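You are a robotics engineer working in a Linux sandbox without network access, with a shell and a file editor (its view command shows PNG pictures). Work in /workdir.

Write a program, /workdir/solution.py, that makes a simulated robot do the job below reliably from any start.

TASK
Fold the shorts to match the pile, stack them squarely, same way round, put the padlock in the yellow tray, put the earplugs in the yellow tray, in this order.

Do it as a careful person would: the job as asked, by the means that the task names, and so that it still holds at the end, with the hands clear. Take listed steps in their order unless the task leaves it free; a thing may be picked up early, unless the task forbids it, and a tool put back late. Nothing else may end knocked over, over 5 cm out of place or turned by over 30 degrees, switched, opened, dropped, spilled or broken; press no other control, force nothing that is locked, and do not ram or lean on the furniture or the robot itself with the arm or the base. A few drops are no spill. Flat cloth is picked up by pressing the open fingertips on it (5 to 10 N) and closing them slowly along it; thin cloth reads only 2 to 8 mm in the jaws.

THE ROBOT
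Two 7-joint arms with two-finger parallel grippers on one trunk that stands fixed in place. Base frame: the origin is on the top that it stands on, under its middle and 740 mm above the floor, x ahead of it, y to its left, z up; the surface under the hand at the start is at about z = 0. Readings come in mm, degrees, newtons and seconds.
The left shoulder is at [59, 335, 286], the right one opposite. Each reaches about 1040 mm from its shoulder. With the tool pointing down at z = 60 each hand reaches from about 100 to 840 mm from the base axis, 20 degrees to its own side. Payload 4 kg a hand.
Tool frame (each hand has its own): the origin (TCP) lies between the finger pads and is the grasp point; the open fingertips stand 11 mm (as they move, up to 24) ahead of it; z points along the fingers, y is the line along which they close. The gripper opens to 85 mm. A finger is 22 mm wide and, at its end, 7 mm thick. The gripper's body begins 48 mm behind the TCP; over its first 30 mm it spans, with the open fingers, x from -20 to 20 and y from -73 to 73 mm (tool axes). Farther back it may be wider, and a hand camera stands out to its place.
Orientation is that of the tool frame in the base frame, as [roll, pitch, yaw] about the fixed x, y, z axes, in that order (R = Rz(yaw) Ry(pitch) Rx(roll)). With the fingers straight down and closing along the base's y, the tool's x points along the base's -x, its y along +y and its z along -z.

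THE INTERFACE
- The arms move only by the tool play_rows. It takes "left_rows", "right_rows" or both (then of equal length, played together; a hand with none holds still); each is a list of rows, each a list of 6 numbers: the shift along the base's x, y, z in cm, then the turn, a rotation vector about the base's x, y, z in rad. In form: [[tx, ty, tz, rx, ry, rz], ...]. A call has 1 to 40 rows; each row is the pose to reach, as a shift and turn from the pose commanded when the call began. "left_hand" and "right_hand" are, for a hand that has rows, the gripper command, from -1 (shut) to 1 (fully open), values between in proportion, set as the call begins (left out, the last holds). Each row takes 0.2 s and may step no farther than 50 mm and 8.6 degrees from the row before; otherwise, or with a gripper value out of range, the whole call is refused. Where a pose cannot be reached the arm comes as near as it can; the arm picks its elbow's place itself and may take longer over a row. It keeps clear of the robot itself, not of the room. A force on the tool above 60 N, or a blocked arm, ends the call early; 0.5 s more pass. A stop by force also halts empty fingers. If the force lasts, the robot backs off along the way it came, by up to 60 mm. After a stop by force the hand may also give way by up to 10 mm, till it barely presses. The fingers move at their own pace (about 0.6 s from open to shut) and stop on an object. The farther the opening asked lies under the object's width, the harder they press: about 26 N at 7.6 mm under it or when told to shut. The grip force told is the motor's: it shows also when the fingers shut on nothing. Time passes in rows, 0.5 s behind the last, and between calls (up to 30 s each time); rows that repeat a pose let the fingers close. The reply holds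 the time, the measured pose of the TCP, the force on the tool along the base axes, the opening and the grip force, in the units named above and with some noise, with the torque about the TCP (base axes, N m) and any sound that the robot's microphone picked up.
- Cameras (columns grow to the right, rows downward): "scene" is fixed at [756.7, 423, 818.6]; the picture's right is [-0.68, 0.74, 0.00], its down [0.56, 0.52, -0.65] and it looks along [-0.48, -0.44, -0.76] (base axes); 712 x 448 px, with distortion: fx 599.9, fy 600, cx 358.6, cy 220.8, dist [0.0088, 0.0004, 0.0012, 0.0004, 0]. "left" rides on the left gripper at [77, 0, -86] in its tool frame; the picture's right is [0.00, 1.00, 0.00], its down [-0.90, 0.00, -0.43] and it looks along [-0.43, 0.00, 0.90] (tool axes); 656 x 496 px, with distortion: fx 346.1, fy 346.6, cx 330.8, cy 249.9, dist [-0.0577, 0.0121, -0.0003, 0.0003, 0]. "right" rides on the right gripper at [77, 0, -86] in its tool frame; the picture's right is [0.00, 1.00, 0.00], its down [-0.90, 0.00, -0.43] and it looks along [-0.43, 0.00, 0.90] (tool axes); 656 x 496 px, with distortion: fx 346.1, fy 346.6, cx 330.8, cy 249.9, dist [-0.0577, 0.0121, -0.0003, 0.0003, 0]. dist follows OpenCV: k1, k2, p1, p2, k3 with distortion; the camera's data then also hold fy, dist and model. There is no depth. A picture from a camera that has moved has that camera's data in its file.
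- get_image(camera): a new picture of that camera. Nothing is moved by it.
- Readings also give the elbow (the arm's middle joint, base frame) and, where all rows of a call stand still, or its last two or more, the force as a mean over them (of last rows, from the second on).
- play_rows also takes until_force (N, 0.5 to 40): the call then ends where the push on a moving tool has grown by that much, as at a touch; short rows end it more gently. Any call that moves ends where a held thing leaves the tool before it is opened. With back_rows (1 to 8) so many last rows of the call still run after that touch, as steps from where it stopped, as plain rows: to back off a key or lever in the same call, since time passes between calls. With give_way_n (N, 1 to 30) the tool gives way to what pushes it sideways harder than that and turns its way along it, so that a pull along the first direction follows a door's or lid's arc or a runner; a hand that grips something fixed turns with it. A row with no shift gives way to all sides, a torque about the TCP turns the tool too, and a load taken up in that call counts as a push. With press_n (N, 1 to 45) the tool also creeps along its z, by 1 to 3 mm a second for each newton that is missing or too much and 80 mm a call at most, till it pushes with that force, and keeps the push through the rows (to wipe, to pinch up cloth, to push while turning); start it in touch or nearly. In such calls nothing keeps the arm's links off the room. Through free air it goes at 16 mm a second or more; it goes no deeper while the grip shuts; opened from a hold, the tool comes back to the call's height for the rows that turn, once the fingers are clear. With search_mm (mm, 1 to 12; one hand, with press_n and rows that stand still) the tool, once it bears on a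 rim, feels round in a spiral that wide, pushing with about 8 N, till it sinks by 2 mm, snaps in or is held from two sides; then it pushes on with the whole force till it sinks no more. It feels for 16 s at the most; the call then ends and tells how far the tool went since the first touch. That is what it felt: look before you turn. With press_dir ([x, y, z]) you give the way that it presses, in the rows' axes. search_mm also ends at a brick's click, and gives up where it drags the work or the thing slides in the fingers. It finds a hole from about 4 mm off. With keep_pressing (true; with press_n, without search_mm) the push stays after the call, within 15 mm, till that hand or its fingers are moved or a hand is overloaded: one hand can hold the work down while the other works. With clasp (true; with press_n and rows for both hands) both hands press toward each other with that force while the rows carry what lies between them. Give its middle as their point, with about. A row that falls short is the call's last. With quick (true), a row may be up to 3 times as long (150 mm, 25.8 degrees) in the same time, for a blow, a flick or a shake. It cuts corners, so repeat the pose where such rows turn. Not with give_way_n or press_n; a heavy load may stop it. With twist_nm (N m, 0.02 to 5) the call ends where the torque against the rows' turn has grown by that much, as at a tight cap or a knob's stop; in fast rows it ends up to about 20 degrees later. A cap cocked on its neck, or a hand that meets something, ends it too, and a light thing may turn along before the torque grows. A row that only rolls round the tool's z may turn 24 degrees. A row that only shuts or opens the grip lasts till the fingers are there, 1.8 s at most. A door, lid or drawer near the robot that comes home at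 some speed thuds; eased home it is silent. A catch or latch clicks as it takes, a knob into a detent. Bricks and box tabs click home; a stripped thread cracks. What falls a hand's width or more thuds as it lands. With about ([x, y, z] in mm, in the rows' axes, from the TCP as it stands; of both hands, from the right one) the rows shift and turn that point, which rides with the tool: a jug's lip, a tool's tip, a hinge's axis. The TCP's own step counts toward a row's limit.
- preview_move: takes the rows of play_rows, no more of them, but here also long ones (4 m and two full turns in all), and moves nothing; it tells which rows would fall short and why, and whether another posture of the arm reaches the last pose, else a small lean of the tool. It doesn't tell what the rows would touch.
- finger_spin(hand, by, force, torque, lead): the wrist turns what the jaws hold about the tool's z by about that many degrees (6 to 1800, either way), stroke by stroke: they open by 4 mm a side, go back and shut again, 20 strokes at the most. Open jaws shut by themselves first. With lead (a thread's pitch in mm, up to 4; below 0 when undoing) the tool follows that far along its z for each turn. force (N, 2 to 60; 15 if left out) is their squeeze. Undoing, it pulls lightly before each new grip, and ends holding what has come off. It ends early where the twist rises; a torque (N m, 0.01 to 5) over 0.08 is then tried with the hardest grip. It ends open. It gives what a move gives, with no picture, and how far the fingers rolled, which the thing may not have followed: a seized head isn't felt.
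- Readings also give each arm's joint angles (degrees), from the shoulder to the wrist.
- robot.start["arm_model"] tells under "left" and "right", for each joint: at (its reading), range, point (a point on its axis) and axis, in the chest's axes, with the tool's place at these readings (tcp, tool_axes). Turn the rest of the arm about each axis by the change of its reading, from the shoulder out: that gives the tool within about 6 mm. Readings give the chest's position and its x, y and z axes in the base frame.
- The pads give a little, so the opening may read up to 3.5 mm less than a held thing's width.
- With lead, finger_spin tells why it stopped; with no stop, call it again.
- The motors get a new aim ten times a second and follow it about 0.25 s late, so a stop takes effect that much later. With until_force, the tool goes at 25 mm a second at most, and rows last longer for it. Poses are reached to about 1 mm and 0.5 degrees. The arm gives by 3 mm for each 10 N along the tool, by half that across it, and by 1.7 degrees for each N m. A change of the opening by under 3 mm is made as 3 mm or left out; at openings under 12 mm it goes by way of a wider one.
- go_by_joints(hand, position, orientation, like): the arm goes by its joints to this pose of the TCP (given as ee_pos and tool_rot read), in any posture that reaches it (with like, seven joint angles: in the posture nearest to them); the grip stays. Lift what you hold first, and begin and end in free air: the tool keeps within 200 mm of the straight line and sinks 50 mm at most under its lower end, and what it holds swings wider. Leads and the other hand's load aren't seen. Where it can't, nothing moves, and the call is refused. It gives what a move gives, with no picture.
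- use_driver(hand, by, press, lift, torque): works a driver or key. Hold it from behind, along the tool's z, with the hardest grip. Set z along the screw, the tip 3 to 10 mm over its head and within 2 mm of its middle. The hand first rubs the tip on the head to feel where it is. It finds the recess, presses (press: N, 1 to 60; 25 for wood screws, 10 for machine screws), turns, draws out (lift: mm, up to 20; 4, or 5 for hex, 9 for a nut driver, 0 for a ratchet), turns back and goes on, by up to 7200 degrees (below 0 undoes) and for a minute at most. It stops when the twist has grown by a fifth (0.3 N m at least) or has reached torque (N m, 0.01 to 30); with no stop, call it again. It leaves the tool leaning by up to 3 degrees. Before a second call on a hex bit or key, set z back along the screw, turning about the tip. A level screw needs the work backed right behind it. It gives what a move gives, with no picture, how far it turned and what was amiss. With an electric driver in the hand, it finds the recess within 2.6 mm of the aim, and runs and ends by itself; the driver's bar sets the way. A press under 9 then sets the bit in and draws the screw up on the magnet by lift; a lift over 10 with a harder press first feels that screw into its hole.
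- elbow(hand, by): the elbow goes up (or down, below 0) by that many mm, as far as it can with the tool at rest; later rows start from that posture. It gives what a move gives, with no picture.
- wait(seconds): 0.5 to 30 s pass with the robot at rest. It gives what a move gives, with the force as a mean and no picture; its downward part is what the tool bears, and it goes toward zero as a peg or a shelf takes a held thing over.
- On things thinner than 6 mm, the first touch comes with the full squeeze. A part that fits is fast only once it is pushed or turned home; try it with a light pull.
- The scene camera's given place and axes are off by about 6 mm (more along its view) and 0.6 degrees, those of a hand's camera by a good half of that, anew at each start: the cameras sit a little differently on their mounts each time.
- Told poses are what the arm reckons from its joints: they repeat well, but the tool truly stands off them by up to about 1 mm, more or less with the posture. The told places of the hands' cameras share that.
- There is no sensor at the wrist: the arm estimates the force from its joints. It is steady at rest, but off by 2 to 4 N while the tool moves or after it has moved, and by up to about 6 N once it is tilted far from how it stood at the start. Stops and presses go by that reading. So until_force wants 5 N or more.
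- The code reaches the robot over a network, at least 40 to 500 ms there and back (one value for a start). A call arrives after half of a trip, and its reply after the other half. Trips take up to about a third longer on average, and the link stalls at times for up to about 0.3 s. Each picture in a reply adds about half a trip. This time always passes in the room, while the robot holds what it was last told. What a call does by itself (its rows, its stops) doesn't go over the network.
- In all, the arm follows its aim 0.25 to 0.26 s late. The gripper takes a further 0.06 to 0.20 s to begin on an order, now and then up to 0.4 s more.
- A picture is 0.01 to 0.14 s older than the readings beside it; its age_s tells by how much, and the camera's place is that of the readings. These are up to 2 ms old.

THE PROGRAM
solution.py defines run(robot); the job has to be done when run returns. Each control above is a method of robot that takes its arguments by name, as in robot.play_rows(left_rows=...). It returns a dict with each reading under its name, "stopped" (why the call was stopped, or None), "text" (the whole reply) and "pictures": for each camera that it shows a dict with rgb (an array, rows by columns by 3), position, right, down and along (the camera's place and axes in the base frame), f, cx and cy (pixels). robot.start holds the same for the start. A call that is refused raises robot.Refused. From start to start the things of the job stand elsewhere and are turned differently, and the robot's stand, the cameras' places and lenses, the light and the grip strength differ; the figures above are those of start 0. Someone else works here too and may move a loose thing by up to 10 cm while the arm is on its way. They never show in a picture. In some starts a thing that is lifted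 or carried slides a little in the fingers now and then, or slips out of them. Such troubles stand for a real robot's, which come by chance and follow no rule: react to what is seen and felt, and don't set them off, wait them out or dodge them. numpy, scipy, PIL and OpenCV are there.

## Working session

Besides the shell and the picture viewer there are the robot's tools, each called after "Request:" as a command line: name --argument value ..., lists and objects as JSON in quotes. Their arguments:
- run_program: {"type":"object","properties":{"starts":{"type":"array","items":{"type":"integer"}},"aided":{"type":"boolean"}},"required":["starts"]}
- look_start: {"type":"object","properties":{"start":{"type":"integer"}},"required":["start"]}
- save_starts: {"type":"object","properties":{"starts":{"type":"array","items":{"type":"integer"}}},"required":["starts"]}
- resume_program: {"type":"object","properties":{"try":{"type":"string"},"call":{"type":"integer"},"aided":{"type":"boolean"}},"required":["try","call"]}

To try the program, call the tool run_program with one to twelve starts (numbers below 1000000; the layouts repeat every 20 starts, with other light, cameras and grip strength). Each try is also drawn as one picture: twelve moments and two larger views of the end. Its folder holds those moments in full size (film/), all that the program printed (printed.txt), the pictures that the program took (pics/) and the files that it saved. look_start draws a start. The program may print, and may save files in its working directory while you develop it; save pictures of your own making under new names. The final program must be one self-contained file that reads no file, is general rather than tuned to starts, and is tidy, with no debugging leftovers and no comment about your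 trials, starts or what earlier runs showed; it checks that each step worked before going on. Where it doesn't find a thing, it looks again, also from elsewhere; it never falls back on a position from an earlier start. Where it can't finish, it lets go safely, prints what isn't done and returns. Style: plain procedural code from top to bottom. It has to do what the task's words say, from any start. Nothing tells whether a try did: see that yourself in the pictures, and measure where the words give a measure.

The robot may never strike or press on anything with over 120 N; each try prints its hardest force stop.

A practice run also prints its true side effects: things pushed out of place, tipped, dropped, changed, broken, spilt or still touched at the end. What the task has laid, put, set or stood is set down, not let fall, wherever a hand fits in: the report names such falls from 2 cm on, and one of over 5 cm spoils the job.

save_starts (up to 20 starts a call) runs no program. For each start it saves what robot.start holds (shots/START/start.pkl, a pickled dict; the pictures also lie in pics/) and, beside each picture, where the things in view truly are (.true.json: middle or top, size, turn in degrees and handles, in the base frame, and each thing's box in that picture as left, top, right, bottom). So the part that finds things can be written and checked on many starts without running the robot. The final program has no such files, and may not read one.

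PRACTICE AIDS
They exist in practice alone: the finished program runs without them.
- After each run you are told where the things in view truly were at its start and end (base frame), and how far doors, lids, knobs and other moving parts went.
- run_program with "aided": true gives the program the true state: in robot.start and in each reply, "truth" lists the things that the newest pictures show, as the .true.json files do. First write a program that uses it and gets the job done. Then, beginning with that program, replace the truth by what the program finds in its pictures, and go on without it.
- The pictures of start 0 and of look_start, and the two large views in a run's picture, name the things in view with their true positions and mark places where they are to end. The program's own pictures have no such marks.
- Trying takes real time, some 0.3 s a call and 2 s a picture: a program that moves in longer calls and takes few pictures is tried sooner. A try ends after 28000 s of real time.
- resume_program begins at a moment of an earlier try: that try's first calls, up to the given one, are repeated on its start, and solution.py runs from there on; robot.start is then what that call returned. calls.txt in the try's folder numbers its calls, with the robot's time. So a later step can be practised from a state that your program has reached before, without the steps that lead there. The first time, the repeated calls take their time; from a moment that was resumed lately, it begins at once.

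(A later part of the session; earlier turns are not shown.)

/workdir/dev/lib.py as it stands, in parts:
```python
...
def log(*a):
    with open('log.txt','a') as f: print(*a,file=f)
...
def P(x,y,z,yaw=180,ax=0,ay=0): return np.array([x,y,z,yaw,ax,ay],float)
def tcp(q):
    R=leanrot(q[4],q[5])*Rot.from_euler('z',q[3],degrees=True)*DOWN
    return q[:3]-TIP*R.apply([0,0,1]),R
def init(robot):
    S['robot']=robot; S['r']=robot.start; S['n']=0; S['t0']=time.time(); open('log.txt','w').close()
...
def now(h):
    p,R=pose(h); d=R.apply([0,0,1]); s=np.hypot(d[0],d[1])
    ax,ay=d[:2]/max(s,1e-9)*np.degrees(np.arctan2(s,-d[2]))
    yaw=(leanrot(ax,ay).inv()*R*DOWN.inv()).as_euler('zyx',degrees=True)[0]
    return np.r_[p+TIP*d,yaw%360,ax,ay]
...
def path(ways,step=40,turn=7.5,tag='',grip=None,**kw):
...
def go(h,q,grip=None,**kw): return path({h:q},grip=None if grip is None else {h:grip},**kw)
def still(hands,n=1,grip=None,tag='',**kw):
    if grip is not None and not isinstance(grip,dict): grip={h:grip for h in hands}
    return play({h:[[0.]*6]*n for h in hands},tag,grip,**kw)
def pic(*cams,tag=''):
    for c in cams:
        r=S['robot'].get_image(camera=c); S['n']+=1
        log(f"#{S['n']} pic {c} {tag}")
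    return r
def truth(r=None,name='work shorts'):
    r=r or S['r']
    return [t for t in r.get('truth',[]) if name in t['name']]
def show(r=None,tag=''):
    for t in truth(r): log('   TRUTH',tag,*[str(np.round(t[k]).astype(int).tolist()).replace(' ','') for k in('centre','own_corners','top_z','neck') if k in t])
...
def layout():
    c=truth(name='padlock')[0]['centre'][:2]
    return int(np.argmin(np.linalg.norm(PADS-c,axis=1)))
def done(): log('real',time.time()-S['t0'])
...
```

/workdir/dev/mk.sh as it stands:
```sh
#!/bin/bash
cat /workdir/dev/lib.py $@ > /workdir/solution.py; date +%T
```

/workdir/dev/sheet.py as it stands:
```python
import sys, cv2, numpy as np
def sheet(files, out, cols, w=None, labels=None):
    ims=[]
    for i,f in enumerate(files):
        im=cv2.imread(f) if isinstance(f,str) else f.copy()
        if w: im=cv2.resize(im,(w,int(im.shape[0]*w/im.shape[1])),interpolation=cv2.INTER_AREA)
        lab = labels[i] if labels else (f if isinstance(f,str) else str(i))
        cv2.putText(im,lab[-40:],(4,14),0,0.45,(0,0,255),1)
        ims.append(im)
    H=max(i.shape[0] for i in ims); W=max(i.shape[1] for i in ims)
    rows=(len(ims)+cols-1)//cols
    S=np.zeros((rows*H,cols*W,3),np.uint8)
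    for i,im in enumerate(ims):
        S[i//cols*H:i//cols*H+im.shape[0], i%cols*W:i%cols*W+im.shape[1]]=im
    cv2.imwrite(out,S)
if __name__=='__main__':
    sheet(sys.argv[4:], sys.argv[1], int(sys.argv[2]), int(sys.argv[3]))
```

Request:
run_program --starts '[0,1,2,7,12,14,15,16,18,19,5,3]' --aided true

```text
start 0: the program ran to its end; ended at 19 s after 12 calls; force stops 0; side effects: crew shorts is still touched; picture: runs/009_start0/film.png
truly, at the start (base frame, mm): blue work shorts middle [372.0, 295.0, 3.0], its own corners (two of the hem, then the upper outer ends) [[610.0, -22.0, 7.0], [610.0, 612.0, 7.0], [130.0, 493.0, 7.0], [131.0, 100.0, 11.0]], the middle of its top edge [130.0, 295.0, 2.0], 100% lying open; padlock middle [598.0, -195.0, 9.0], turned -116.0 degrees; issue tray top [476.0, -206.0, 4.0], turned 4.0 degrees; earplugs middle [586.0, -81.0, 10.0], turned 82.0 degrees; yellow tray middle [476.0, -206.0, 13.0], turned 4.0 degrees
truly, at the end (base frame, mm): blue work shorts middle [370.0, 304.0, 11.0], its own corners (two of the hem, then the upper outer ends) [[610.0, 52.0, 72.0], [610.0, 613.0, 4.0], [130.0, 494.0, 5.0], [133.0, 166.0, 77.0]], the middle of its top edge [130.0, 296.0, 2.0], 90% lying open; padlock middle [598.0, -195.0, 9.0], turned -116.0 degrees; earplugs middle [586.0, -81.0, 10.0], turned 82.0 degrees; yellow tray middle [476.0, -206.0, 13.0], turned 4.0 degrees

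start 1: the program ran to its end; ended at 17 s after 12 calls; force stops 0; side effects: crew shorts is still touched; picture: runs/009_start1/film.png
truly, at the start (base frame, mm): blue work shorts middle [372.0, 295.0, 3.0], its own corners (two of the hem, then the upper outer ends) [[610.0, -22.0, 7.0], [610.0, 612.0, 7.0], [130.0, 493.0, 7.0], [131.0, 100.0, 11.0]], the middle of its top edge [130.0, 295.0, 2.0], 100% lying open; padlock middle [513.0, -129.0, 9.0], turned -68.0 degrees; issue tray top [380.0, -95.0, 4.0], turned 90.0 degrees; earplugs middle [514.0, -240.0, 10.0], turned -52.0 degrees; yellow tray middle [380.0, -95.0, 13.0], turned 90.0 degrees
truly, at the end (base frame, mm): blue work shorts middle [370.0, 304.0, 12.0], its own corners (two of the hem, then the upper outer ends) [[608.0, 49.0, 78.0], [608.0, 613.0, 5.0], [130.0, 490.0, 6.0], [138.0, 164.0, 82.0]], the middle of its top edge [130.0, 296.0, 2.0], 91% lying open; padlock middle [513.0, -129.0, 9.0], turned -68.0 degrees; issue tray top [380.0, -95.0, 4.0], turned 90.0 degrees; earplugs middle [514.0, -240.0, 10.0], turned -52.0 degrees; yellow tray middle [380.0, -95.0, 13.0], turned 90.0 degrees

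start 2: the program ran to its end; ended at 15 s after 12 calls; force stops 0; side effects: crew shorts is still touched; picture: runs/009_start2/film.png
truly, at the start (base frame, mm): blue work shorts middle [372.0, 295.0, 3.0], its own corners (two of the hem, then the upper outer ends) [[610.0, -22.0, 7.0], [610.0, 612.0, 7.0], [130.0, 493.0, 7.0], [131.0, 100.0, 11.0]], the middle of its top edge [130.0, 295.0, 2.0], 100% lying open; padlock middle [536.0, -213.0, 9.0], turned -64.0 degrees; issue tray top [380.0, -95.0, 4.0], turned 90.0 degrees; earplugs middle [570.0, -129.0, 10.0], turned 12.0 degrees; yellow tray middle [380.0, -95.0, 13.0], turned 90.0 degrees
truly, at the end (base frame, mm): blue work shorts middle [368.0, 299.0, 14.0], its own corners (two of the hem, then the upper outer ends) [[603.0, 49.0, 66.0], [602.0, 610.0, 5.0], [126.0, 480.0, 5.0], [133.0, 175.0, 66.0]], the middle of its top edge [130.0, 282.0, 2.0], 87% lying open; padlock middle [536.0, -213.0, 9.0], turned -64.0 degrees; earplugs middle [570.0, -129.0, 10.0], turned 12.0 degrees; yellow tray middle [380.0, -95.0, 13.0], turned 90.0 degrees

start 7: the program ran to its end; ended at 17 s after 12 calls; force stops 0; side effects: crew shorts is still touched; picture: runs/009_start7/film.png
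truly, at the start (base frame, mm): blue work shorts middle [372.0, 295.0, 3.0], its own corners (two of the hem, then the upper outer ends) [[610.0, -22.0, 7.0], [610.0, 612.0, 7.0], [130.0, 493.0, 7.0], [131.0, 100.0, 11.0]], the middle of its top edge [130.0, 295.0, 2.0], 100% lying open; padlock middle [563.0, -235.0, 9.0], turned 135.0 degrees; issue tray top [380.0, -95.0, 4.0], turned 90.0 degrees; earplugs middle [583.0, -117.0, 10.0], turned 100.0 degrees; yellow tray middle [380.0, -95.0, 13.0], turned 90.0 degrees
truly, at the end (base frame, mm): blue work shorts middle [370.0, 303.0, 12.0], its own corners (two of the hem, then the upper outer ends) [[604.0, 58.0, 74.0], [607.0, 613.0, 5.0], [130.0, 488.0, 6.0], [133.0, 174.0, 82.0]], the middle of its top edge [130.0, 295.0, 2.0], 89% lying open; padlock middle [563.0, -235.0, 9.0], turned 135.0 degrees; earplugs middle [583.0, -117.0, 10.0], turned 100.0 degrees; yellow tray middle [380.0, -95.0, 13.0], turned 90.0 degrees

start 12: the program ran to its end; ended at 18 s after 12 calls; force stops 0; side effects: crew shorts is still touched; picture: runs/009_start12/film.png
truly, at the start (base frame, mm): blue work shorts middle [372.0, 295.0, 3.0], its own corners (two of the hem, then the upper outer ends) [[610.0, -22.0, 7.0], [610.0, 612.0, 7.0], [130.0, 493.0, 7.0], [131.0, 100.0, 11.0]], the middle of its top edge [130.0, 295.0, 2.0], 100% lying open; padlock middle [554.0, -108.0, 9.0], turned 1.0 degrees; issue tray top [380.0, -95.0, 4.0], turned 90.0 degrees; earplugs middle [403.0, -260.0, 10.0], turned 161.0 degrees; yellow tray middle [380.0, -95.0, 13.0], turned 90.0 degrees
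truly, at the end (base frame, mm): blue work shorts middle [367.0, 300.0, 6.0], its own corners (two of the hem, then the upper outer ends) [[569.0, -31.0, 2.0], [609.0, 613.0, 4.0], [130.0, 494.0, 5.0], [132.0, 163.0, 69.0]], the middle of its top edge [130.0, 296.0, 2.0], 97% lying open; padlock middle [554.0, -108.0, 9.0], turned 1.0 degrees; issue tray top [380.0, -95.0, 4.0], turned 90.0 degrees; earplugs middle [403.0, -260.0, 10.0], turned 161.0 degrees; yellow tray middle [380.0, -95.0, 13.0], turned 90.0 degrees

start 14: the program ran to its end; ended at 19 s after 12 calls; force stops 0; side effects: crew shorts is still touched; picture: runs/009_start14/film.png
truly, at the start (base frame, mm): blue work shorts middle [372.0, 295.0, 3.0], its own corners (two of the hem, then the upper outer ends) [[610.0, -22.0, 7.0], [610.0, 612.0, 7.0], [130.0, 493.0, 7.0], [131.0, 100.0, 11.0]], the middle of its top edge [130.0, 295.0, 2.0], 100% lying open; padlock middle [514.0, -76.0, 9.0], turned 47.0 degrees; issue tray top [380.0, -95.0, 4.0], turned 90.0 degrees; earplugs middle [589.0, -198.0, 10.0], turned 44.0 degrees; yellow tray middle [380.0, -95.0, 13.0], turned 90.0 degrees
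truly, at the end (base frame, mm): blue work shorts middle [369.0, 299.0, 15.0], its own corners (two of the hem, then the upper outer ends) [[609.0, 56.0, 57.0], [604.0, 607.0, 5.0], [127.0, 478.0, 5.0], [133.0, 177.0, 60.0]], the middle of its top edge [130.0, 283.0, 2.0], 84% lying open; padlock middle [514.0, -76.0, 9.0], turned 47.0 degrees; issue tray top [380.0, -95.0, 4.0], turned 90.0 degrees; earplugs middle [589.0, -198.0, 10.0], turned 44.0 degrees; yellow tray middle [380.0, -95.0, 13.0], turned 90.0 degrees

start 15: the program ran to its end; ended at 20 s after 12 calls; force stops 0; side effects: crew shorts is still touched; picture: runs/009_start15/film.png
truly, at the start (base frame, mm): blue work shorts middle [372.0, 295.0, 3.0], its own corners (two of the hem, then the upper outer ends) [[610.0, -22.0, 7.0], [610.0, 612.0, 7.0], [130.0, 493.0, 7.0], [131.0, 100.0, 11.0]], the middle of its top edge [130.0, 295.0, 2.0], 100% lying open; padlock middle [510.0, -99.0, 9.0], turned 86.0 degrees; issue tray top [380.0, -95.0, 4.0], turned 90.0 degrees; earplugs middle [495.0, -232.0, 10.0], turned -135.0 degrees; yellow tray middle [380.0, -95.0, 13.0], turned 90.0 degrees
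truly, at the end (base frame, mm): blue work shorts middle [366.0, 296.0, 6.0], its own corners (two of the hem, then the upper outer ends) [[571.0, -35.0, 2.0], [605.0, 612.0, 6.0], [129.0, 485.0, 6.0], [132.0, 159.0, 72.0]], the middle of its top edge [130.0, 294.0, 2.0], 96% lying open; padlock middle [510.0, -99.0, 9.0], turned 86.0 degrees; issue tray top [380.0, -95.0, 4.0], turned 90.0 degrees; yellow tray middle [380.0, -95.0, 13.0], turned 90.0 degrees

start 16: the program ran to its end; ended at 21 s after 12 calls; force stops 0; side effects: crew shorts is still touched; picture: runs/009_start16/film.png
truly, at the start (base frame, mm): blue work shorts middle [372.0, 295.0, 3.0], its own corners (two of the hem, then the upper outer ends) [[610.0, -22.0, 7.0], [610.0, 612.0, 7.0], [130.0, 493.0, 7.0], [131.0, 100.0, 11.0]], the middle of its top edge [130.0, 295.0, 2.0], 100% lying open; padlock middle [524.0, -200.0, 9.0], turned -96.0 degrees; issue tray top [380.0, -95.0, 4.0], turned 90.0 degrees; earplugs middle [592.0, -117.0, 10.0], turned 100.0 degrees; yellow tray middle [380.0, -95.0, 13.0], turned 90.0 degrees
truly, at the end (base frame, mm): blue work shorts middle [367.0, 300.0, 6.0], its own corners (two of the hem, then the upper outer ends) [[569.0, -30.0, 2.0], [609.0, 613.0, 4.0], [130.0, 493.0, 6.0], [132.0, 166.0, 73.0]], the middle of its top edge [130.0, 296.0, 2.0], 96% lying open; padlock middle [524.0, -200.0, 9.0], turned -96.0 degrees; issue tray top [380.0, -95.0, 4.0], turned 90.0 degrees; earplugs middle [592.0, -117.0, 10.0], turned 100.0 degrees; yellow tray middle [380.0, -95.0, 13.0], turned 90.0 degrees

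start 18: the program ran to its end; ended at 18 s after 12 calls; force stops 0; side effects: crew shorts is still touched; picture: runs/009_start18/film.png
truly, at the start (base frame, mm): blue work shorts middle [372.0, 295.0, 3.0], its own corners (two of the hem, then the upper outer ends) [[610.0, -22.0, 7.0], [610.0, 612.0, 7.0], [130.0, 493.0, 7.0], [131.0, 100.0, 11.0]], the middle of its top edge [130.0, 295.0, 2.0], 100% lying open; padlock middle [546.0, -60.0, 9.0], turned 103.0 degrees; issue tray top [380.0, -95.0, 4.0], turned 90.0 degrees; earplugs middle [472.0, -255.0, 10.0], turned 173.0 degrees; yellow tray middle [380.0, -95.0, 13.0], turned 90.0 degrees
truly, at the end (base frame, mm): blue work shorts middle [371.0, 301.0, 10.0], its own corners (two of the hem, then the upper outer ends) [[607.0, 55.0, 59.0], [607.0, 612.0, 5.0], [133.0, 491.0, 6.0], [133.0, 167.0, 74.0]], the middle of its top edge [132.0, 294.0, 2.0], 90% lying open; padlock middle [546.0, -60.0, 9.0], turned 103.0 degrees; issue tray top [380.0, -95.0, 4.0], turned 90.0 degrees; earplugs middle [472.0, -255.0, 10.0], turned 173.0 degrees; yellow tray middle [380.0, -95.0, 13.0], turned 90.0 degrees

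start 19: the program ran to its end; ended at 18 s after 12 calls; force stops 0; side effects: none; picture: runs/009_start19/film.png
truly, at the start (base frame, mm): blue work shorts middle [372.0, 295.0, 3.0], its own corners (two of the hem, then the upper outer ends) [[610.0, -22.0, 7.0], [610.0, 612.0, 7.0], [130.0, 493.0, 7.0], [131.0, 100.0, 11.0]], the middle of its top edge [130.0, 295.0, 2.0], 100% lying open; padlock middle [513.0, -200.0, 9.0], turned -44.0 degrees; issue tray top [380.0, -95.0, 4.0], turned 90.0 degrees; earplugs middle [518.0, -95.0, 10.0], turned -21.0 degrees; yellow tray middle [380.0, -95.0, 13.0], turned 90.0 degrees
truly, at the end (base frame, mm): blue work shorts middle [371.0, 296.0, 2.0], its own corners (two of the hem, then the upper outer ends) [[606.0, -17.0, 2.0], [610.0, 613.0, 4.0], [130.0, 494.0, 5.0], [132.0, 106.0, 6.0]], the middle of its top edge [130.0, 295.0, 2.0], 100% lying open; padlock middle [513.0, -200.0, 9.0], turned -44.0 degrees; earplugs middle [518.0, -95.0, 10.0], turned -21.0 degrees; yellow tray middle [380.0, -95.0, 13.0], turned 90.0 degrees

start 5: the program ran to its end; ended at 19 s after 12 calls; force stops 0; side effects: crew shorts is still touched; picture: runs/009_start5/film.png
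truly, at the start (base frame, mm): blue work shorts middle [372.0, 245.0, 3.0], its own corners (two of the hem, then the upper outer ends) [[610.0, -72.0, 7.0], [610.0, 562.0, 7.0], [130.0, 443.0, 7.0], [131.0, 50.0, 11.0]], the middle of its top edge [130.0, 245.0, 2.0], 100% lying open; padlock middle [594.0, -205.0, 9.0], turned 94.0 degrees; issue tray top [380.0, -145.0, 4.0], turned 90.0 degrees; earplugs middle [500.0, -172.0, 10.0], turned 18.0 degrees; yellow tray middle [380.0, -145.0, 13.0], turned 90.0 degrees
truly, at the end (base frame, mm): blue work shorts middle [369.0, 244.0, 13.0], its own corners (two of the hem, then the upper outer ends) [[604.0, -2.0, 50.0], [601.0, 557.0, 5.0], [128.0, 426.0, 6.0], [134.0, 125.0, 77.0]], the middle of its top edge [131.0, 232.0, 2.0], 87% lying open; padlock middle [594.0, -205.0, 9.0], turned 94.0 degrees; issue tray top [380.0, -145.0, 4.0], turned 90.0 degrees; earplugs middle [500.0, -172.0, 10.0], turned 18.0 degrees; yellow tray middle [380.0, -145.0, 13.0], turned 90.0 degrees

start 3: the program ran to its end; ended at 20 s after 12 calls; force stops 0; side effects: none; picture: runs/009_start3/film.png
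truly, at the start (base frame, mm): blue work shorts middle [372.0, 195.0, 3.0], its own corners (two of the hem, then the upper outer ends) [[610.0, -122.0, 7.0], [610.0, 512.0, 7.0], [130.0, 393.0, 7.0], [131.0, 0.0, 11.0]], the middle of its top edge [130.0, 195.0, 2.0], 100% lying open; padlock middle [544.0, -240.0, 9.0], turned 69.0 degrees; issue tray top [380.0, -195.0, 4.0], turned 90.0 degrees; earplugs middle [541.0, -174.0, 10.0], turned 86.0 degrees; yellow tray middle [380.0, -195.0, 13.0], turned 90.0 degrees
truly, at the end (base frame, mm): blue work shorts middle [372.0, 195.0, 3.0], its own corners (two of the hem, then the upper outer ends) [[610.0, -122.0, 7.0], [610.0, 512.0, 7.0], [130.0, 393.0, 7.0], [131.0, 0.0, 11.0]], the middle of its top edge [130.0, 195.0, 2.0], 100% lying open; padlock middle [544.0, -240.0, 9.0], turned 69.0 degrees; earplugs middle [541.0, -174.0, 10.0], turned 86.0 degrees; yellow tray middle [380.0, -195.0, 13.0], turned 90.0 degrees
```

```bash
cd /workdir; cat runs/009_start0/log.txt; for d in runs/009_*; do echo $d $(grep -h VAR $d/log.txt); grep -hE "close|again|LIFT|TRUTH|real" $d/log.txt | sed -E 's/ j\[[^]]*\] e\[[^]]*\]//g; s/ F\[[^]]*\]//g; s/\[1[78][0-9],[^]]*\]//g' | grep -v again; done
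```

```text
VAR 36 -4 8 8
#1 t6.1  l [587.7,-5.9,107.7] [180,0,8] F[-1.4,0.6,1.0] o36.5 g0.1 j[38,56,6,50,2,79,-34] e[337,118,521] | r [152.2,112.1,107.3] [180,0,8] F[-0.3,0.9,-1.7] o36.5 g0.1 j[75,27,-2,109,-1,36,-77] e[113,-150,662]
#2 t7.8  l [587.9,-6.0,9.3] [180,0,8] F[-2.0,2.4,2.1] o36.5 g0.1 j[38,62,6,55,1,68,-36] e[356,104,481] | r [151.2,111.7,9.2] [180,0,8] F[-0.6,0.9,-1.1] o36.5 g0.1 j[75,38,-2,114,-1,20,-76] e[132,-80,617]
#3 t9.9 press l [588.3,-7.4,2.6] [180,0,8] F[-3.1,-1.1,7.7] o36.7 g0.6 j[38,62,6,56,1,66,-36] e[358,103,479] | r [151.4,112.1,2.8] [180,0,8] F[-0.2,-1.2,7.8] o36.7 g1.1 j[75,39,-2,114,-1,20,-75] e[132,-75,612]
#4 pic left 
#5 pic right 
#6 t12.8 close l [589.9,-7.5,6.0] [180,0,8] F[0.4,-1.0,10.0] o4.1 g25.8 j[38,62,6,56,1,66,-36] e[356,105,481] | r [151.9,113.1,2.9] [180,0,8] F[-1.4,2.4,7.1] o8.9 g26.1 j[75,39,-3,114,-1,19,-75] e[135,-76,613]
#7 pic left 
#8 pic right 
#9 t15.2 again l [591.0,-5.1,7.4] [180,0,8] F[-1.7,0.8,10.9] o2.4 g25.3 j[38,62,6,55,1,67,-36] e[357,104,480] | r [151.9,113.1,2.9] [180,0,8] F[-1.5,2.3,7.0] o8.9 g25.8 j[75,39,-3,114,-1,19,-75] e[135,-76,613]
#10 t17.5 LIFT l [588.4,54.2,70.3] [180,0,8] F[0.0,-0.8,2.5] o1.9 g25.9 j[34,53,6,63,2,68,-31] e[343,148,538] | r [151.9,171.6,68.9] [180,0,8] F[-0.5,0.2,-1.4] o8.4 g25.5 j[77,36,-1,100,-2,36,-77] e[120,-88,625]
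#11 pic left 
#12 pic right 
   TRUTH  [370,304,11] [[610,52,72],[610,613,4],[130,494,5],[133,166,77]] 79 [130,296,2]
real 130.08190965652466
runs/009_start0 VAR 36 -4 8 8
#6 t12.8 close l [589.9,-7.5,6.0]  o4.1 g25.8 | r [151.9,113.1,2.9]  o8.9 g26.1
#10 t17.5 LIFT l [588.4,54.2,70.3]  o1.9 g25.9 | r [151.9,171.6,68.9]  o8.4 g25.5
   TRUTH  [370,304,11] [[610,52,72],[610,613,4],[130,494,5],[133,166,77]] 79 [130,296,2]
real 130.08190965652466
runs/009_start1 VAR 36 -8 15 8
#6 t12.1 close l [589.0,-10.2,5.5]  o2.1 g34.0 | r [152.3,109.5,5.7]  o3.2 g33.5
#10 t16.3 LIFT l [588.3,50.5,71.5]  o1.5 g33.9 | r [151.3,167.4,71.8]  o2.9 g33.3
   TRUTH  [370,304,12] [[608,49,78],[608,613,5],[130,490,6],[138,164,82]] 82 [130,296,2]
real 108.34547138214111
runs/009_start12 VAR 50 -20 10 8
#6 t12.5 close l [589.0,-18.0,2.1]  o0.0 g32.5 | r [153.1,104.7,6.8]  o2.0 g40.0
#10 t17.0 LIFT l [587.2,45.3,66.7]  o0.0 g32.9 | r [152.1,163.3,72.0]  o1.6 g41.2
   TRUTH  [367,300,6] [[569,-31,2],[609,613,4],[130,494,5],[132,163,69]] 75 [130,296,2]
real 114.1817193031311
runs/009_start14 VAR 50 3 0 10
#6 t15.2 close l [589.9,9.0,2.9]  o6.5 g10.5 | r [153.5,130.4,3.8]  o8.2 g11.7
#10 t18.8 LIFT l [587.8,68.6,66.8]  o6.1 g9.8 | r [151.6,185.6,67.7]  o6.5 g7.5
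   TRUTH  [369,298,15] [[610,56,57],[604,607,5],[127,478,5],[133,177,60]] 88 [130,283,2]
real 152.6080720424652
runs/009_start15 VAR 65 -30 6 8
#6 t13.5 close l [590.3,-20.1,2.3]  o0.0 g31.6 | r [155.3,104.0,4.4]  o2.4 g40.6
#10 t18.7 LIFT l [588.2,42.5,65.7]  o0.0 g31.6 | r [152.4,160.0,69.4]  o2.4 g40.8
   TRUTH  [366,296,6] [[571,-35,2],[605,612,6],[129,485,6],[132,159,72]] 78 [130,294,2]
real 128.24249005317688
runs/009_start16 VAR 24 -3 10 8
#6 t16.5 close l [588.7,-13.6,2.3]  o0.0 g17.7 | r [153.4,108.7,3.2]  o8.4 g8.8
#10 t20.6 LIFT l [588.0,49.2,66.6]  o0.0 g17.0 | r [152.0,167.5,68.6]  o2.9 g27.9
   TRUTH  [367,300,6] [[569,-30,2],[609,613,4],[130,493,6],[132,166,73]] 79 [130,296,2]
real 162.80324840545654
runs/009_start18 VAR 36 -4 8 16
#6 t13.1 close l [590.3,-12.3,2.5]  o2.4 g35.7 | r [152.5,113.0,2.1]  o8.4 g36.2
#10 t17.4 LIFT l [587.0,54.3,58.9]  o2.4 g35.6 | r [152.3,171.5,64.6]  o8.0 g36.1
   TRUTH  [371,301,10] [[607,55,60],[607,612,5],[133,491,6],[133,167,74]] 76 [132,294,2]
real 140.2482750415802
runs/009_start19 VAR 36 3 8 8
#6 t13.0 close l [589.4,0.0,3.5]  o0.0 g24.0 | r [152.3,119.5,4.3]  o0.0 g24.1
#10 t16.9 LIFT l [587.8,29.7,31.0]  o0.0 g24.6 | r [152.4,147.7,34.5]  o0.0 g24.2 stopped in row 4 (left hand): the held thing left the tool; the commanded pose is now the measured one
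   TRUTH  [371,296,2] [[606,-17,2],[610,613,4],[130,494,5],[132,106,6]] 11 [130,295,2]
real 88.05664253234863
runs/009_start2 VAR 36 2 0 10
#6 t11.7 close l [590.2,0.2,3.6]  o5.9 g30.5 | r [153.7,122.6,4.4]  o5.6 g22.6
#10 t15.0 LIFT l [587.6,60.5,67.1]  o5.0 g26.4 | r [152.0,177.8,68.1]  o5.3 g22.9
   TRUTH  [368,299,14] [[602,48,66],[602,610,5],[126,480,5],[133,175,66]] 86 [130,282,2]
real 138.23704624176025
runs/009_start3 VAR 36 -4 25 8
#6 t15.8 close l [564.7,-70.4,92.6] [152,0,21] o0.0 g16.6 | r [191.8,-17.6,76.1] [202,0,22] o0.0 g14.6
#10 t19.4 LIFT l [564.3,-10.2,162.5] [152,0,21] o0.0 g15.9 | r [192.0,42.6,147.2] [202,0,22] o0.0 g14.7
   TRUTH  [372,195,3] [[610,-122,7],[610,512,7],[130,393,7],[131,0,11]] 19 [130,195,2]
real 30.553324699401855
runs/009_start5 VAR 50 -6 -6 8
#6 t13.4 close l [589.5,-53.0,5.6]  o2.4 g24.4 | r [152.7,68.0,5.7]  o7.5 g15.4
#10 t18.1 LIFT l [587.8,9.7,69.1]  o2.4 g24.9 | r [151.8,126.8,72.4]  o4.5 g24.7
   TRUTH  [369,244,13] [[604,-2,50],[601,557,5],[128,426,6],[134,125,77]] 93 [131,232,2]
real 139.1474118232727
runs/009_start7 VAR 50 -6 6 8
#6 t12.0 close l [591.0,-1.6,2.2]  o2.5 g20.0 | r [154.4,119.2,3.6]  o3.2 g19.7
#10 t16.0 LIFT l [587.2,59.2,65.1]  o2.5 g19.5 | r [152.6,175.8,69.9]  o3.2 g19.7
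   TRUTH  [370,303,12] [[604,58,74],[607,613,5],[130,488,6],[133,174,82]] 89 [130,295,2]
real 113.79063892364502
```

```bash
cd /workdir/dev; head -3 ../runs/009_start3/log.txt | cut -c1-420; cat > crops.py <<'E'
import sys,glob,cv2,numpy as np
from sheet import sheet
def crop(f,s=1.2,x=200,y=190,w=260,h=200): 
    im=cv2.resize(cv2.imread(f)[y:y+h,x:x+w],None,fx=s,fy=s,interpolation=cv2.INTER_CUBIC)
    return (255*(im/255.)**.7).astype('u1')
def pics(d,cam=''): return [f for f in sorted(glob.glob(f'{d}/pics/*{cam}.png')) if '/000_' not in f]
E
python3 - <<'E'
from crops import *
ims=[];lab=[]
for s in (0,1,7,2,14,12,19):
    d=f'../runs/009_start{s}'
    fs=pics(d,'left')+pics(d,'right'); ims+=[crop(f) for f in fs]; lab+=[f'{s} '+f[-12:] for f in fs]
sheet(ims,'s.jpg',6,labels=lab)
E
```

```text
VAR 36 -4 25 8
#1 t5.7  l [562.2,-67.3,128.7] [148,0,21] F[0.0,0.8,0.6] o36.3 g0.0 j[46,76,8,3,8,114,-9] e[349,41,384] | r [201.9,-25.0,122.9] [206,0,21] F[0.6,0.5,-0.3] o36.3 g0.0 j[23,12,-34,138,-20,15,-10] e[142,-302,698] left hand out of reach, approached as far as the arm can: row 23 (row 23: joint 4 at its end (1 is at the shoulder); short by 9.0 mm and 5.0 degrees)
#2 t12.0  l [564.4,-70.5,112.6] [152,1,21] F[0.2,-0.4,0.6] o36.3 g0.0 j[46,78,15,1,2,114,-13] e[350,36,368] | r [191.9,-17.3,101.0] [202,0,22] F[-0.2,0.8,-1.9] o36.3 g0.1 j[44,14,-12,142,-56,11,20] e[137,-263,694] left hand out of reach, approached as far as the arm can: row 1 (row 1: joint 4, 6 at its end (1 is at the shoulder); short by 9.0 mm and 2.0 degrees)
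```

View /workdir/dev/s.jpg

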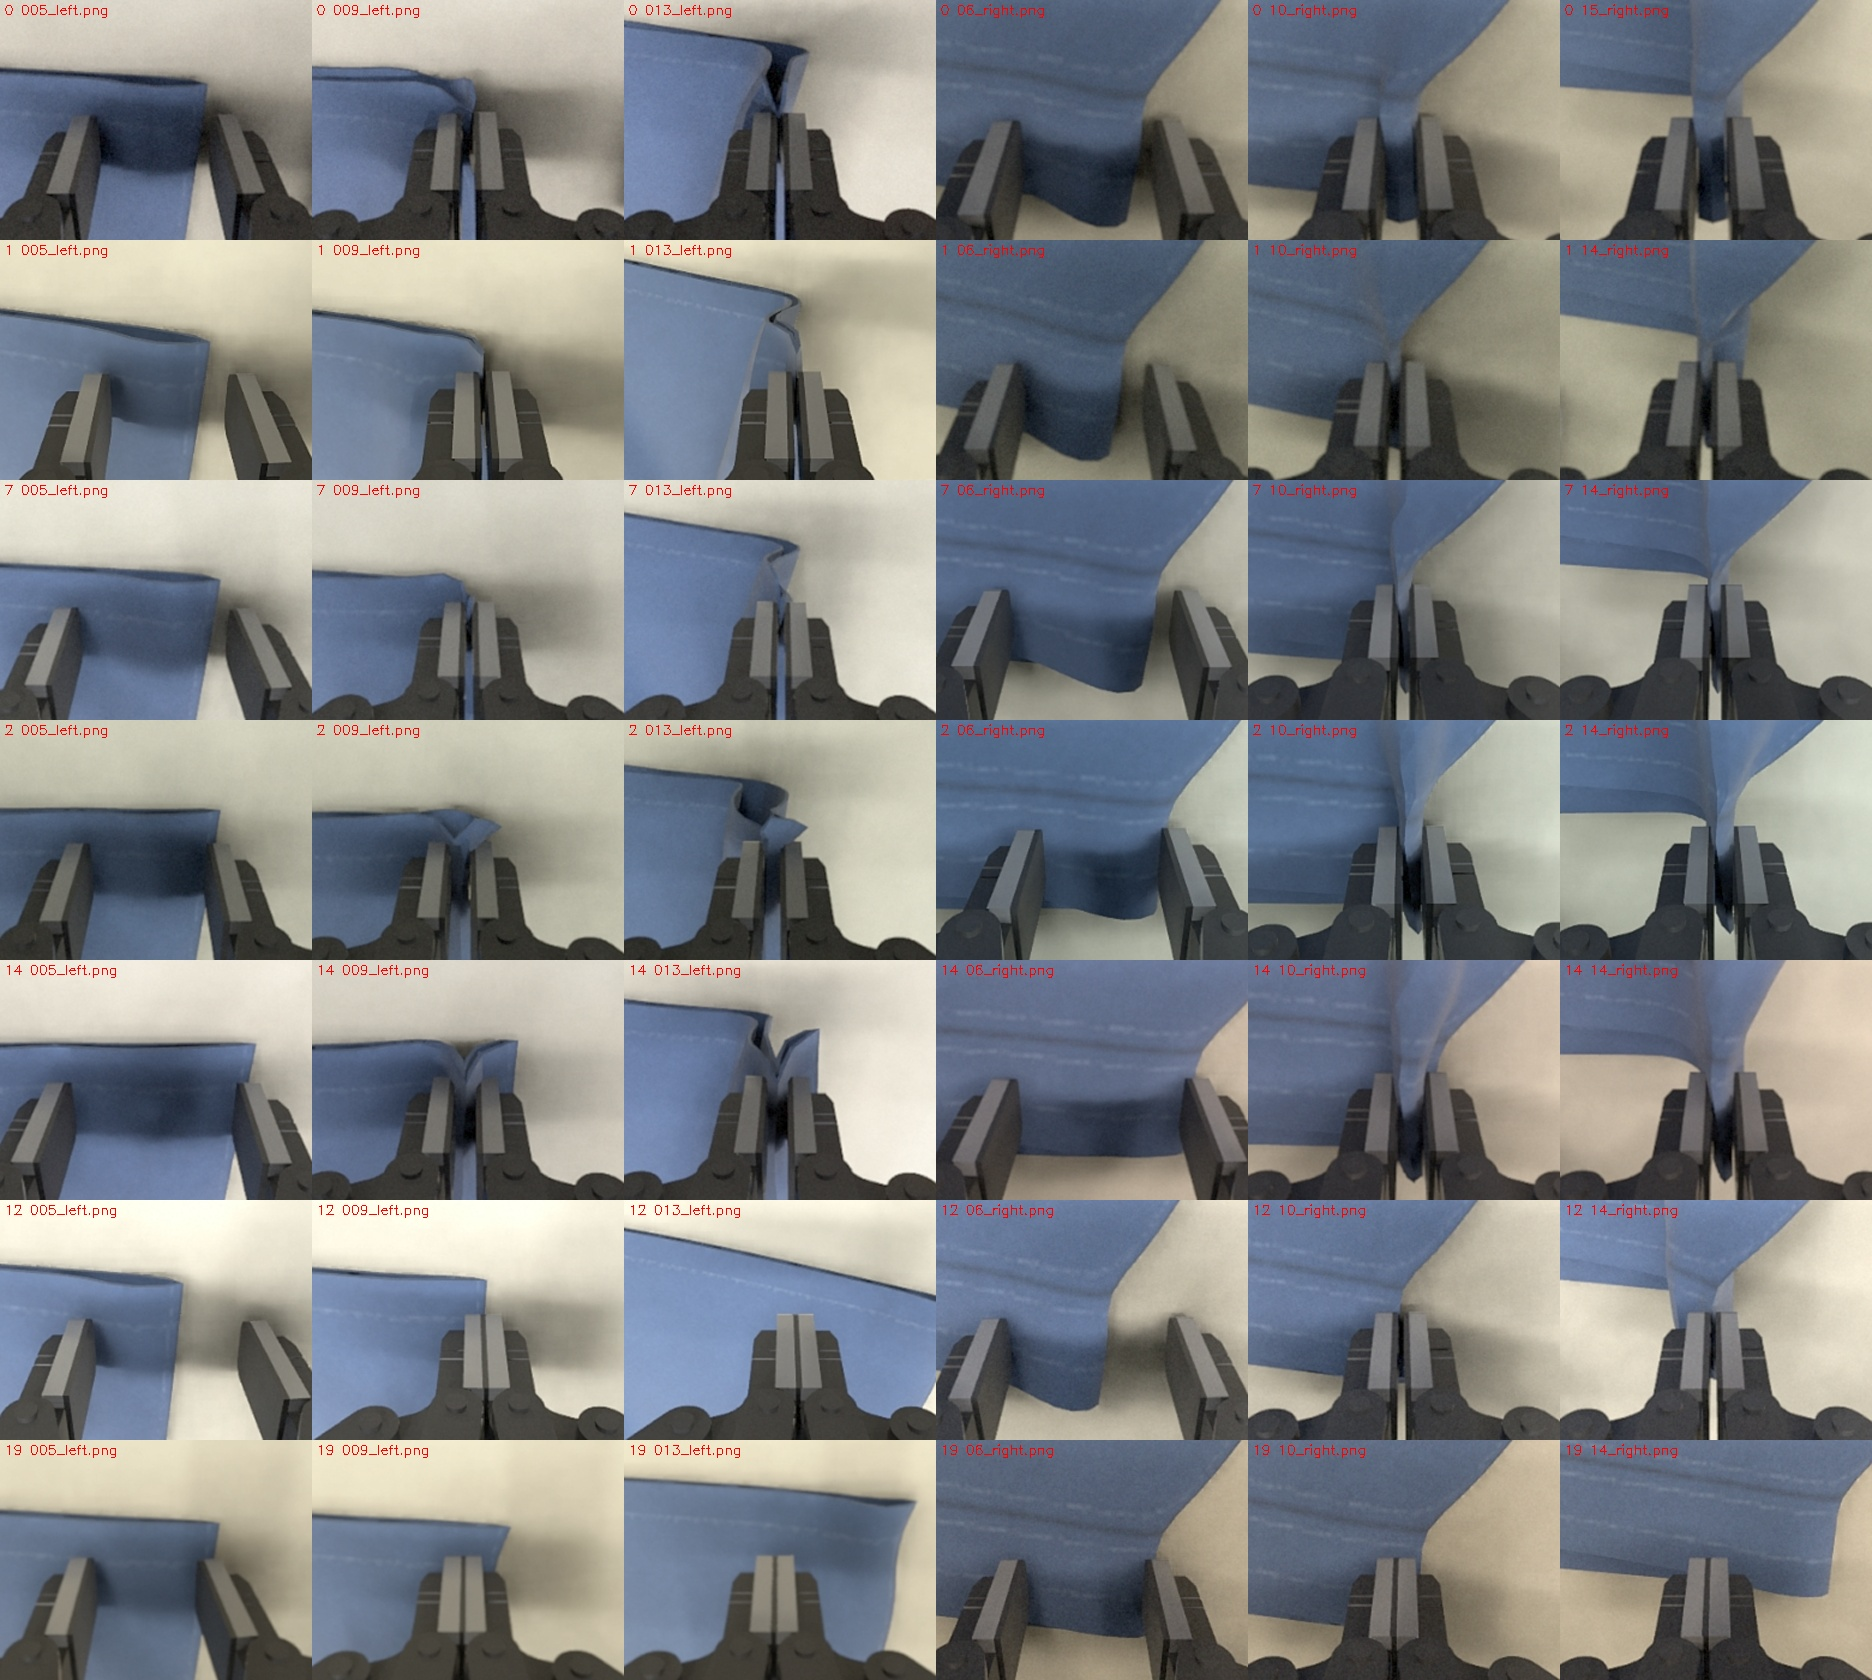

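```bash
cd /workdir; cat >> dev/lib.py <<'E'
PILES={0:(441,783,0),1:(428,823,18),2:(421,806,2),3:(393,731,-21),4:(463,675,1),5:(471,753,2),6:(351,728,-12),7:(339,823,17),8:(387,636,-2),9:(376,732,-16),10:(452,695,0),11:(439,716,18),12:(387,784,3),13:(361,693,8),14:(397,779,7),15:(431,793,4),16:(391,809,8),17:(437,727,20),18:(383,833,12),19:(392,800,5)}
def span(h,q):
    p,R=tcp(q); return np.linalg.norm(p-310*R.apply([0,0,1])-[60,335 if h=='left' else -335,286])
def reach(h,q,toward=None,most=70,limit=705):
    q=np.array(q,float)
    if toward is None: toward=np.degrees(np.arctan2(q[1]-(335 if h=='left' else -335),q[0]-60))
    e=np.r_[0,0,0,0,np.cos(np.radians(toward)),np.sin(np.radians(toward))]
    for a in range(most+1):
        if span(h,q+a*e)<=limit: break
    return q+a*e
def D(x=0,y=0,z=0,yaw=0,ax=0,ay=0): return np.array([x,y,z,yaw,ax,ay],float)
def pinch(q,op,F,tag=''):
    hs=list(q); op=op if isinstance(op,dict) else {h:op for h in hs}
    path({h:q[h]+D(z=9+op[h]/2*np.sin(np.radians(abs(q[h][5]))*(abs(q[h][3]-180)<45))-(op[h]-30)*.15) for h in hs},step=30,grip=op)
    still(hs,6,press_n=F,press_dir=DN,tag='press'); pic(*hs,tag=tag+'pressed')
    still(hs,2,grip=0,press_n=F,press_dir=DN,tag='close'+tag); pic(*hs,tag=tag+'closed')
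def stage1(yc,op=56,out=7,lean=6,b=10):
    W={'left':315,'right':197}; X={'left':590,'right':152}
    q={h:reach(h,P(X[h],yc-W[h]-out+op/2,100,180,0,lean),0) for h in H}
    path(q,grip={h:op for h in H},step=48)
    q={h:reach(h,P(X[h],yc-W[h]-out+op/2,0,180,0,lean),0,limit=715) for h in H}
    pinch(q,op,8,'s1')
    q0={h:now(h) for h in H}
    q1={'left':P(X['left'],yc+W['left']-b,14,180,0,-25),'right':P(X['right'],yc+W['right']-b,14,180,-20,33*yc/295)}
    L={h:W[h]-b for h in H}
    def at(h,s):
        u=np.clip(s*L['left'],q0[h][1]-yc,L[h]); f=(u-(q0[h][1]-yc))/(L[h]-(q0[h][1]-yc))
        r=q0[h]+(q1[h]-q0[h])*f
        r[2]=10+4*f+(L[h]-abs(u))*.5+.5*np.sqrt(L[h]**2-u*u)*.9
        r[0]+=(15 if h=='right' else -5)*np.sin(np.pi*f)
        return r
    path({h:[at(h,s) for s in np.r_[np.linspace(-.92,.9,25),.95,.98,1]] for h in H},step=30,tag='ARC'); show(pic(*H,tag='laid'))
    still(H,1,grip=24)
    path({h:[now(h)+D(y=30,z=2),now(h)+D(y=35,z=50,x=10)] for h in H},step=12,tag='wipe')
def run(robot):
    init(robot)
    yc=truth()[0]['centre'][1]; lay=layout()
    op,F={7:(70,8),12:(85,8),19:(55,8),8:(70,14),14:(70,5),3:(70,8)}[lay]
    log('VAR',op,F)
    stage1(yc)
    path({'right':P(330,yc-130,150,225,0,10),'left':P(450,yc+200,260,225,0,0)},grip={h:op for h in H})
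    q={'right':reach('right',P(410,yc+38,100,270),90),'left':P(410,yc+250,100,270)}
    go('left',P(400,yc+200,330,270)); show(pic('left','scene',tag='half'))
    path(q)
    q={'right':reach('right',P(410,yc+38,0,270),90),'left':P(410,yc+250,0,270)}
    pinch(q,op,F,'s2')
    q0={h:now(h) for h in H}
    cx,cy,th=PILES[lay]; t=np.radians(th); U=np.array([np.cos(t),np.sin(t)]); V=np.array([-U[1],U[0]])
    fin={'right':np.array([cx,cy])+U*118+V*(38-158),'left':np.array([cx,cy])+U*118+V*(250-158)}
    dd=(U+V)/2**.5
    for dist in range(0,500,5):
        if span('right',reach('right',P(*(fin['right']-dd*dist),25,270+th),75,45))<=705: break
    log('drag',dist)
    def both(xy,z,yaw):
        t=np.radians(yaw); v=np.array([-np.sin(t),np.cos(t)])
        return {'right':reach('right',P(*xy,z,270+yaw),80),'left':reach('left',P(*(xy+v*212),z,270+yaw))}
    def run_both(ws,**kw):
        ws=[both(*w) for w in ws]; path({h:[w[h] for w in ws] for h in H},**kw)
    a=q0['right'][:2]; e=fin['right']-dd*dist
    run_both([(a,60,0),(a+[-40,0],170,0),(a+[-80,0],300,0)],step=25,tag='LIFT'); show(pic(*H,'scene',tag='hang'))
    s=e-U*290
    if s[0]<190: s=s+U*(190-s[0])/U[0]
    run_both([(s,305,th)],step=25,tag='over'); still(H,3); show(pic('scene',tag='over'))
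    n=np.linalg.norm(e-s)
    run_both([(s+U*(n-30)*f,305-(305-50)*f,th) for f in np.linspace(.1,1,10)]+[(e,46,th)],step=20,tag='LAY'); show(pic(*H,'scene',tag='lay'))
    go('right',now('right')+D(z=-26),step=10); still(['right'],1,grip=30)
    go('right',[now('right')+D(*(U*30),z=3),now('right')+D(*(U*35),y=-10,z=50) if 0 else now('right')+D(U[0]*35,U[1]*35-20,60)],step=15)
    go('right',P(450,330,300,270,0,45),grip=85); show(pic('right',tag='predrag'))
    l=now('left')[:2]
    for f in (.5,1):
        go('left',reach('left',P(*(l+(fin['left']-l)*f),46,270+th)),step=12,tag='DRAG'); show(pic('left','right',tag='drag'))
    still(['left'],1,grip=30)
    go('left',[now('left')+D(*(U*35),z=3),now('left')+D(*(U*35),z=70)],step=15)
    go('left',reach('left',P(cx,cy-40,300,270+th,0,15)),grip=85); show(pic('left','right','scene',tag='end'))
    done()
E
sed -n '/^def run(robot)/,$p' dev/lib.py > dev/e4.py; sed -i '/^def run(robot)/,$d' dev/lib.py; sed -i 's/now(.right.)+D(\*(U\*35),y=-10,z=50) if 0 else //' dev/e4.py; dev/mk.sh dev/e4.py; python3 -m py_compile solution.py
```

```text
18:46:36
```

Request:
run_program --starts '[7,12,19,8,14,3]' --aided true

```text
start 7: the program ran to its end; ended at 89 s after 54 calls; force stops 0; side effects: none; picture: runs/010_start7/film.png
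truly, at the start (base frame, mm): blue work shorts middle [372.0, 295.0, 3.0], its own corners (two of the hem, then the upper outer ends) [[610.0, -22.0, 7.0], [610.0, 612.0, 7.0], [130.0, 493.0, 7.0], [131.0, 100.0, 11.0]], the middle of its top edge [130.0, 295.0, 2.0], 100% lying open; padlock middle [563.0, -235.0, 9.0], turned 135.0 degrees; issue tray top [380.0, -95.0, 4.0], turned 90.0 degrees; earplugs middle [583.0, -117.0, 10.0], turned 100.0 degrees; yellow tray middle [380.0, -95.0, 13.0], turned 90.0 degrees
truly, at the end (base frame, mm): blue work shorts middle [370.0, 820.0, 41.0], its own corners (two of the hem, then the upper outer ends) [[279.0, 929.0, 34.0], [261.0, 951.0, 34.0], [192.0, 809.0, 34.0], [201.0, 858.0, 42.0]], the middle of its top edge [241.0, 669.0, 57.0], 32% lying open; padlock middle [563.0, -235.0, 9.0], turned 135.0 degrees; issue tray top [380.0, -95.0, 4.0], turned 90.0 degrees; earplugs middle [583.0, -117.0, 10.0], turned 100.0 degrees; folded blue shorts middle [339.0, 825.0, 24.0], turned 107.0 degrees; folded blue shorts middle [342.0, 831.0, 8.0], turned 105.0 degrees

start 12: the program ran to its end; ended at 91 s after 54 calls; force stops 0; side effects: none; picture: runs/010_start12/film.png
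truly, at the start (base frame, mm): blue work shorts middle [372.0, 295.0, 3.0], its own corners (two of the hem, then the upper outer ends) [[610.0, -22.0, 7.0], [610.0, 612.0, 7.0], [130.0, 493.0, 7.0], [131.0, 100.0, 11.0]], the middle of its top edge [130.0, 295.0, 2.0], 100% lying open; padlock middle [554.0, -108.0, 9.0], turned 1.0 degrees; issue tray top [380.0, -95.0, 4.0], turned 90.0 degrees; earplugs middle [403.0, -260.0, 10.0], turned 161.0 degrees; yellow tray middle [380.0, -95.0, 13.0], turned 90.0 degrees
truly, at the end (base frame, mm): blue work shorts middle [431.0, 770.0, 43.0], its own corners (two of the hem, then the upper outer ends) [[368.0, 914.0, 34.0], [372.0, 913.0, 41.0], [264.0, 782.0, 34.0], [276.0, 834.0, 45.0]], the middle of its top edge [283.0, 648.0, 54.0], 31% lying open; padlock middle [554.0, -108.0, 9.0], turned 1.0 degrees; issue tray top [380.0, -95.0, 4.0], turned 90.0 degrees; earplugs middle [403.0, -260.0, 10.0], turned 161.0 degrees; folded blue shorts middle [389.0, 786.0, 24.0], turned 93.0 degrees; folded blue shorts middle [393.0, 791.0, 8.0], turned 91.0 degrees

start 19: the program ran to its end; ended at 100 s after 54 calls; force stops 0; side effects: none; picture: runs/010_start19/film.png
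truly, at the start (base frame, mm): blue work shorts middle [372.0, 295.0, 3.0], its own corners (two of the hem, then the upper outer ends) [[610.0, -22.0, 7.0], [610.0, 612.0, 7.0], [130.0, 493.0, 7.0], [131.0, 100.0, 11.0]], the middle of its top edge [130.0, 295.0, 2.0], 100% lying open; padlock middle [513.0, -200.0, 9.0], turned -44.0 degrees; issue tray top [380.0, -95.0, 4.0], turned 90.0 degrees; earplugs middle [518.0, -95.0, 10.0], turned -21.0 degrees; yellow tray middle [380.0, -95.0, 13.0], turned 90.0 degrees
truly, at the end (base frame, mm): blue work shorts middle [425.0, 788.0, 43.0], its own corners (two of the hem, then the upper outer ends) [[359.0, 928.0, 33.0], [354.0, 934.0, 46.0], [257.0, 817.0, 34.0], [263.0, 851.0, 45.0]], the middle of its top edge [275.0, 658.0, 55.0], 31% lying open; padlock middle [513.0, -200.0, 9.0], turned -44.0 degrees; issue tray top [380.0, -95.0, 4.0], turned 90.0 degrees; earplugs middle [518.0, -95.0, 10.0], turned -21.0 degrees; folded blue shorts middle [395.0, 801.0, 24.0], turned 95.0 degrees; folded blue shorts middle [398.0, 807.0, 8.0], turned 93.0 degrees

start 8: the program ran to its end; ended at 81 s after 54 calls; force stops 0; side effects: none; picture: runs/010_start8/film.png
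truly, at the start (base frame, mm): blue work shorts middle [372.0, 95.0, 3.0], its own corners (two of the hem, then the upper outer ends) [[610.0, -222.0, 7.0], [610.0, 412.0, 7.0], [130.0, 293.0, 7.0], [131.0, -100.0, 11.0]], the middle of its top edge [130.0, 95.0, 2.0], 100% lying open; padlock middle [612.0, -283.0, 9.0], turned -137.0 degrees; issue tray top [380.0, -295.0, 4.0], turned 90.0 degrees; earplugs middle [512.0, -266.0, 10.0], turned 79.0 degrees; yellow tray middle [380.0, -295.0, 13.0], turned 90.0 degrees
truly, at the end (base frame, mm): blue work shorts middle [413.0, 616.0, 41.0], its own corners (two of the hem, then the upper outer ends) [[359.0, 775.0, 34.0], [341.0, 789.0, 37.0], [243.0, 648.0, 35.0], [272.0, 687.0, 50.0]], the middle of its top edge [260.0, 495.0, 63.0], 33% lying open; padlock middle [612.0, -283.0, 9.0], turned -137.0 degrees; issue tray top [380.0, -295.0, 4.0], turned 90.0 degrees; earplugs middle [512.0, -266.0, 10.0], turned 79.0 degrees; folded blue shorts middle [389.0, 637.0, 24.0], turned 89.0 degrees; folded blue shorts middle [393.0, 642.0, 8.0], turned 86.0 degrees

start 14: the program ran to its end; ended at 75 s after 54 calls; force stops 0; side effects: none; picture: runs/010_start14/film.png
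truly, at the start (base frame, mm): blue work shorts middle [372.0, 295.0, 3.0], its own corners (two of the hem, then the upper outer ends) [[610.0, -22.0, 7.0], [610.0, 612.0, 7.0], [130.0, 493.0, 7.0], [131.0, 100.0, 11.0]], the middle of its top edge [130.0, 295.0, 2.0], 100% lying open; padlock middle [514.0, -76.0, 9.0], turned 47.0 degrees; issue tray top [380.0, -95.0, 4.0], turned 90.0 degrees; earplugs middle [589.0, -198.0, 10.0], turned 44.0 degrees; yellow tray middle [380.0, -95.0, 13.0], turned 90.0 degrees
truly, at the end (base frame, mm): blue work shorts middle [423.0, 765.0, 41.0], its own corners (two of the hem, then the upper outer ends) [[336.0, 886.0, 33.0], [322.0, 898.0, 34.0], [255.0, 781.0, 34.0], [260.0, 813.0, 42.0]], the middle of its top edge [289.0, 621.0, 56.0], 31% lying open; padlock middle [514.0, -76.0, 9.0], turned 47.0 degrees; issue tray top [380.0, -95.0, 4.0], turned 90.0 degrees; earplugs middle [589.0, -198.0, 10.0], turned 44.0 degrees; folded blue shorts middle [397.0, 780.0, 24.0], turned 97.0 degrees; folded blue shorts middle [402.0, 786.0, 8.0], turned 94.0 degrees

start 3: the program ran to its end; ended at 81 s after 54 calls; force stops 0; side effects: none; picture: runs/010_start3/film.png
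truly, at the start (base frame, mm): blue work shorts middle [372.0, 195.0, 3.0], its own corners (two of the hem, then the upper outer ends) [[610.0, -122.0, 7.0], [610.0, 512.0, 7.0], [130.0, 393.0, 7.0], [131.0, 0.0, 11.0]], the middle of its top edge [130.0, 195.0, 2.0], 100% lying open; padlock middle [544.0, -240.0, 9.0], turned 69.0 degrees; issue tray top [380.0, -195.0, 4.0], turned 90.0 degrees; earplugs middle [541.0, -174.0, 10.0], turned 86.0 degrees; yellow tray middle [380.0, -195.0, 13.0], turned 90.0 degrees
truly, at the end (base frame, mm): blue work shorts middle [335.0, 650.0, 36.0], its own corners (two of the hem, then the upper outer ends) [[411.0, 857.0, 33.0], [259.0, 485.0, 4.0], [177.0, 508.0, 2.0], [296.0, 837.0, 55.0]], the middle of its top edge [204.0, 678.0, 30.0], 42% lying open; padlock middle [544.0, -240.0, 9.0], turned 69.0 degrees; issue tray top [380.0, -195.0, 4.0], turned 90.0 degrees; earplugs middle [541.0, -174.0, 10.0], turned 86.0 degrees; folded blue shorts middle [393.0, 732.0, 24.0], turned 69.0 degrees; folded blue shorts middle [400.0, 735.0, 8.0], turned 66.0 degrees
```

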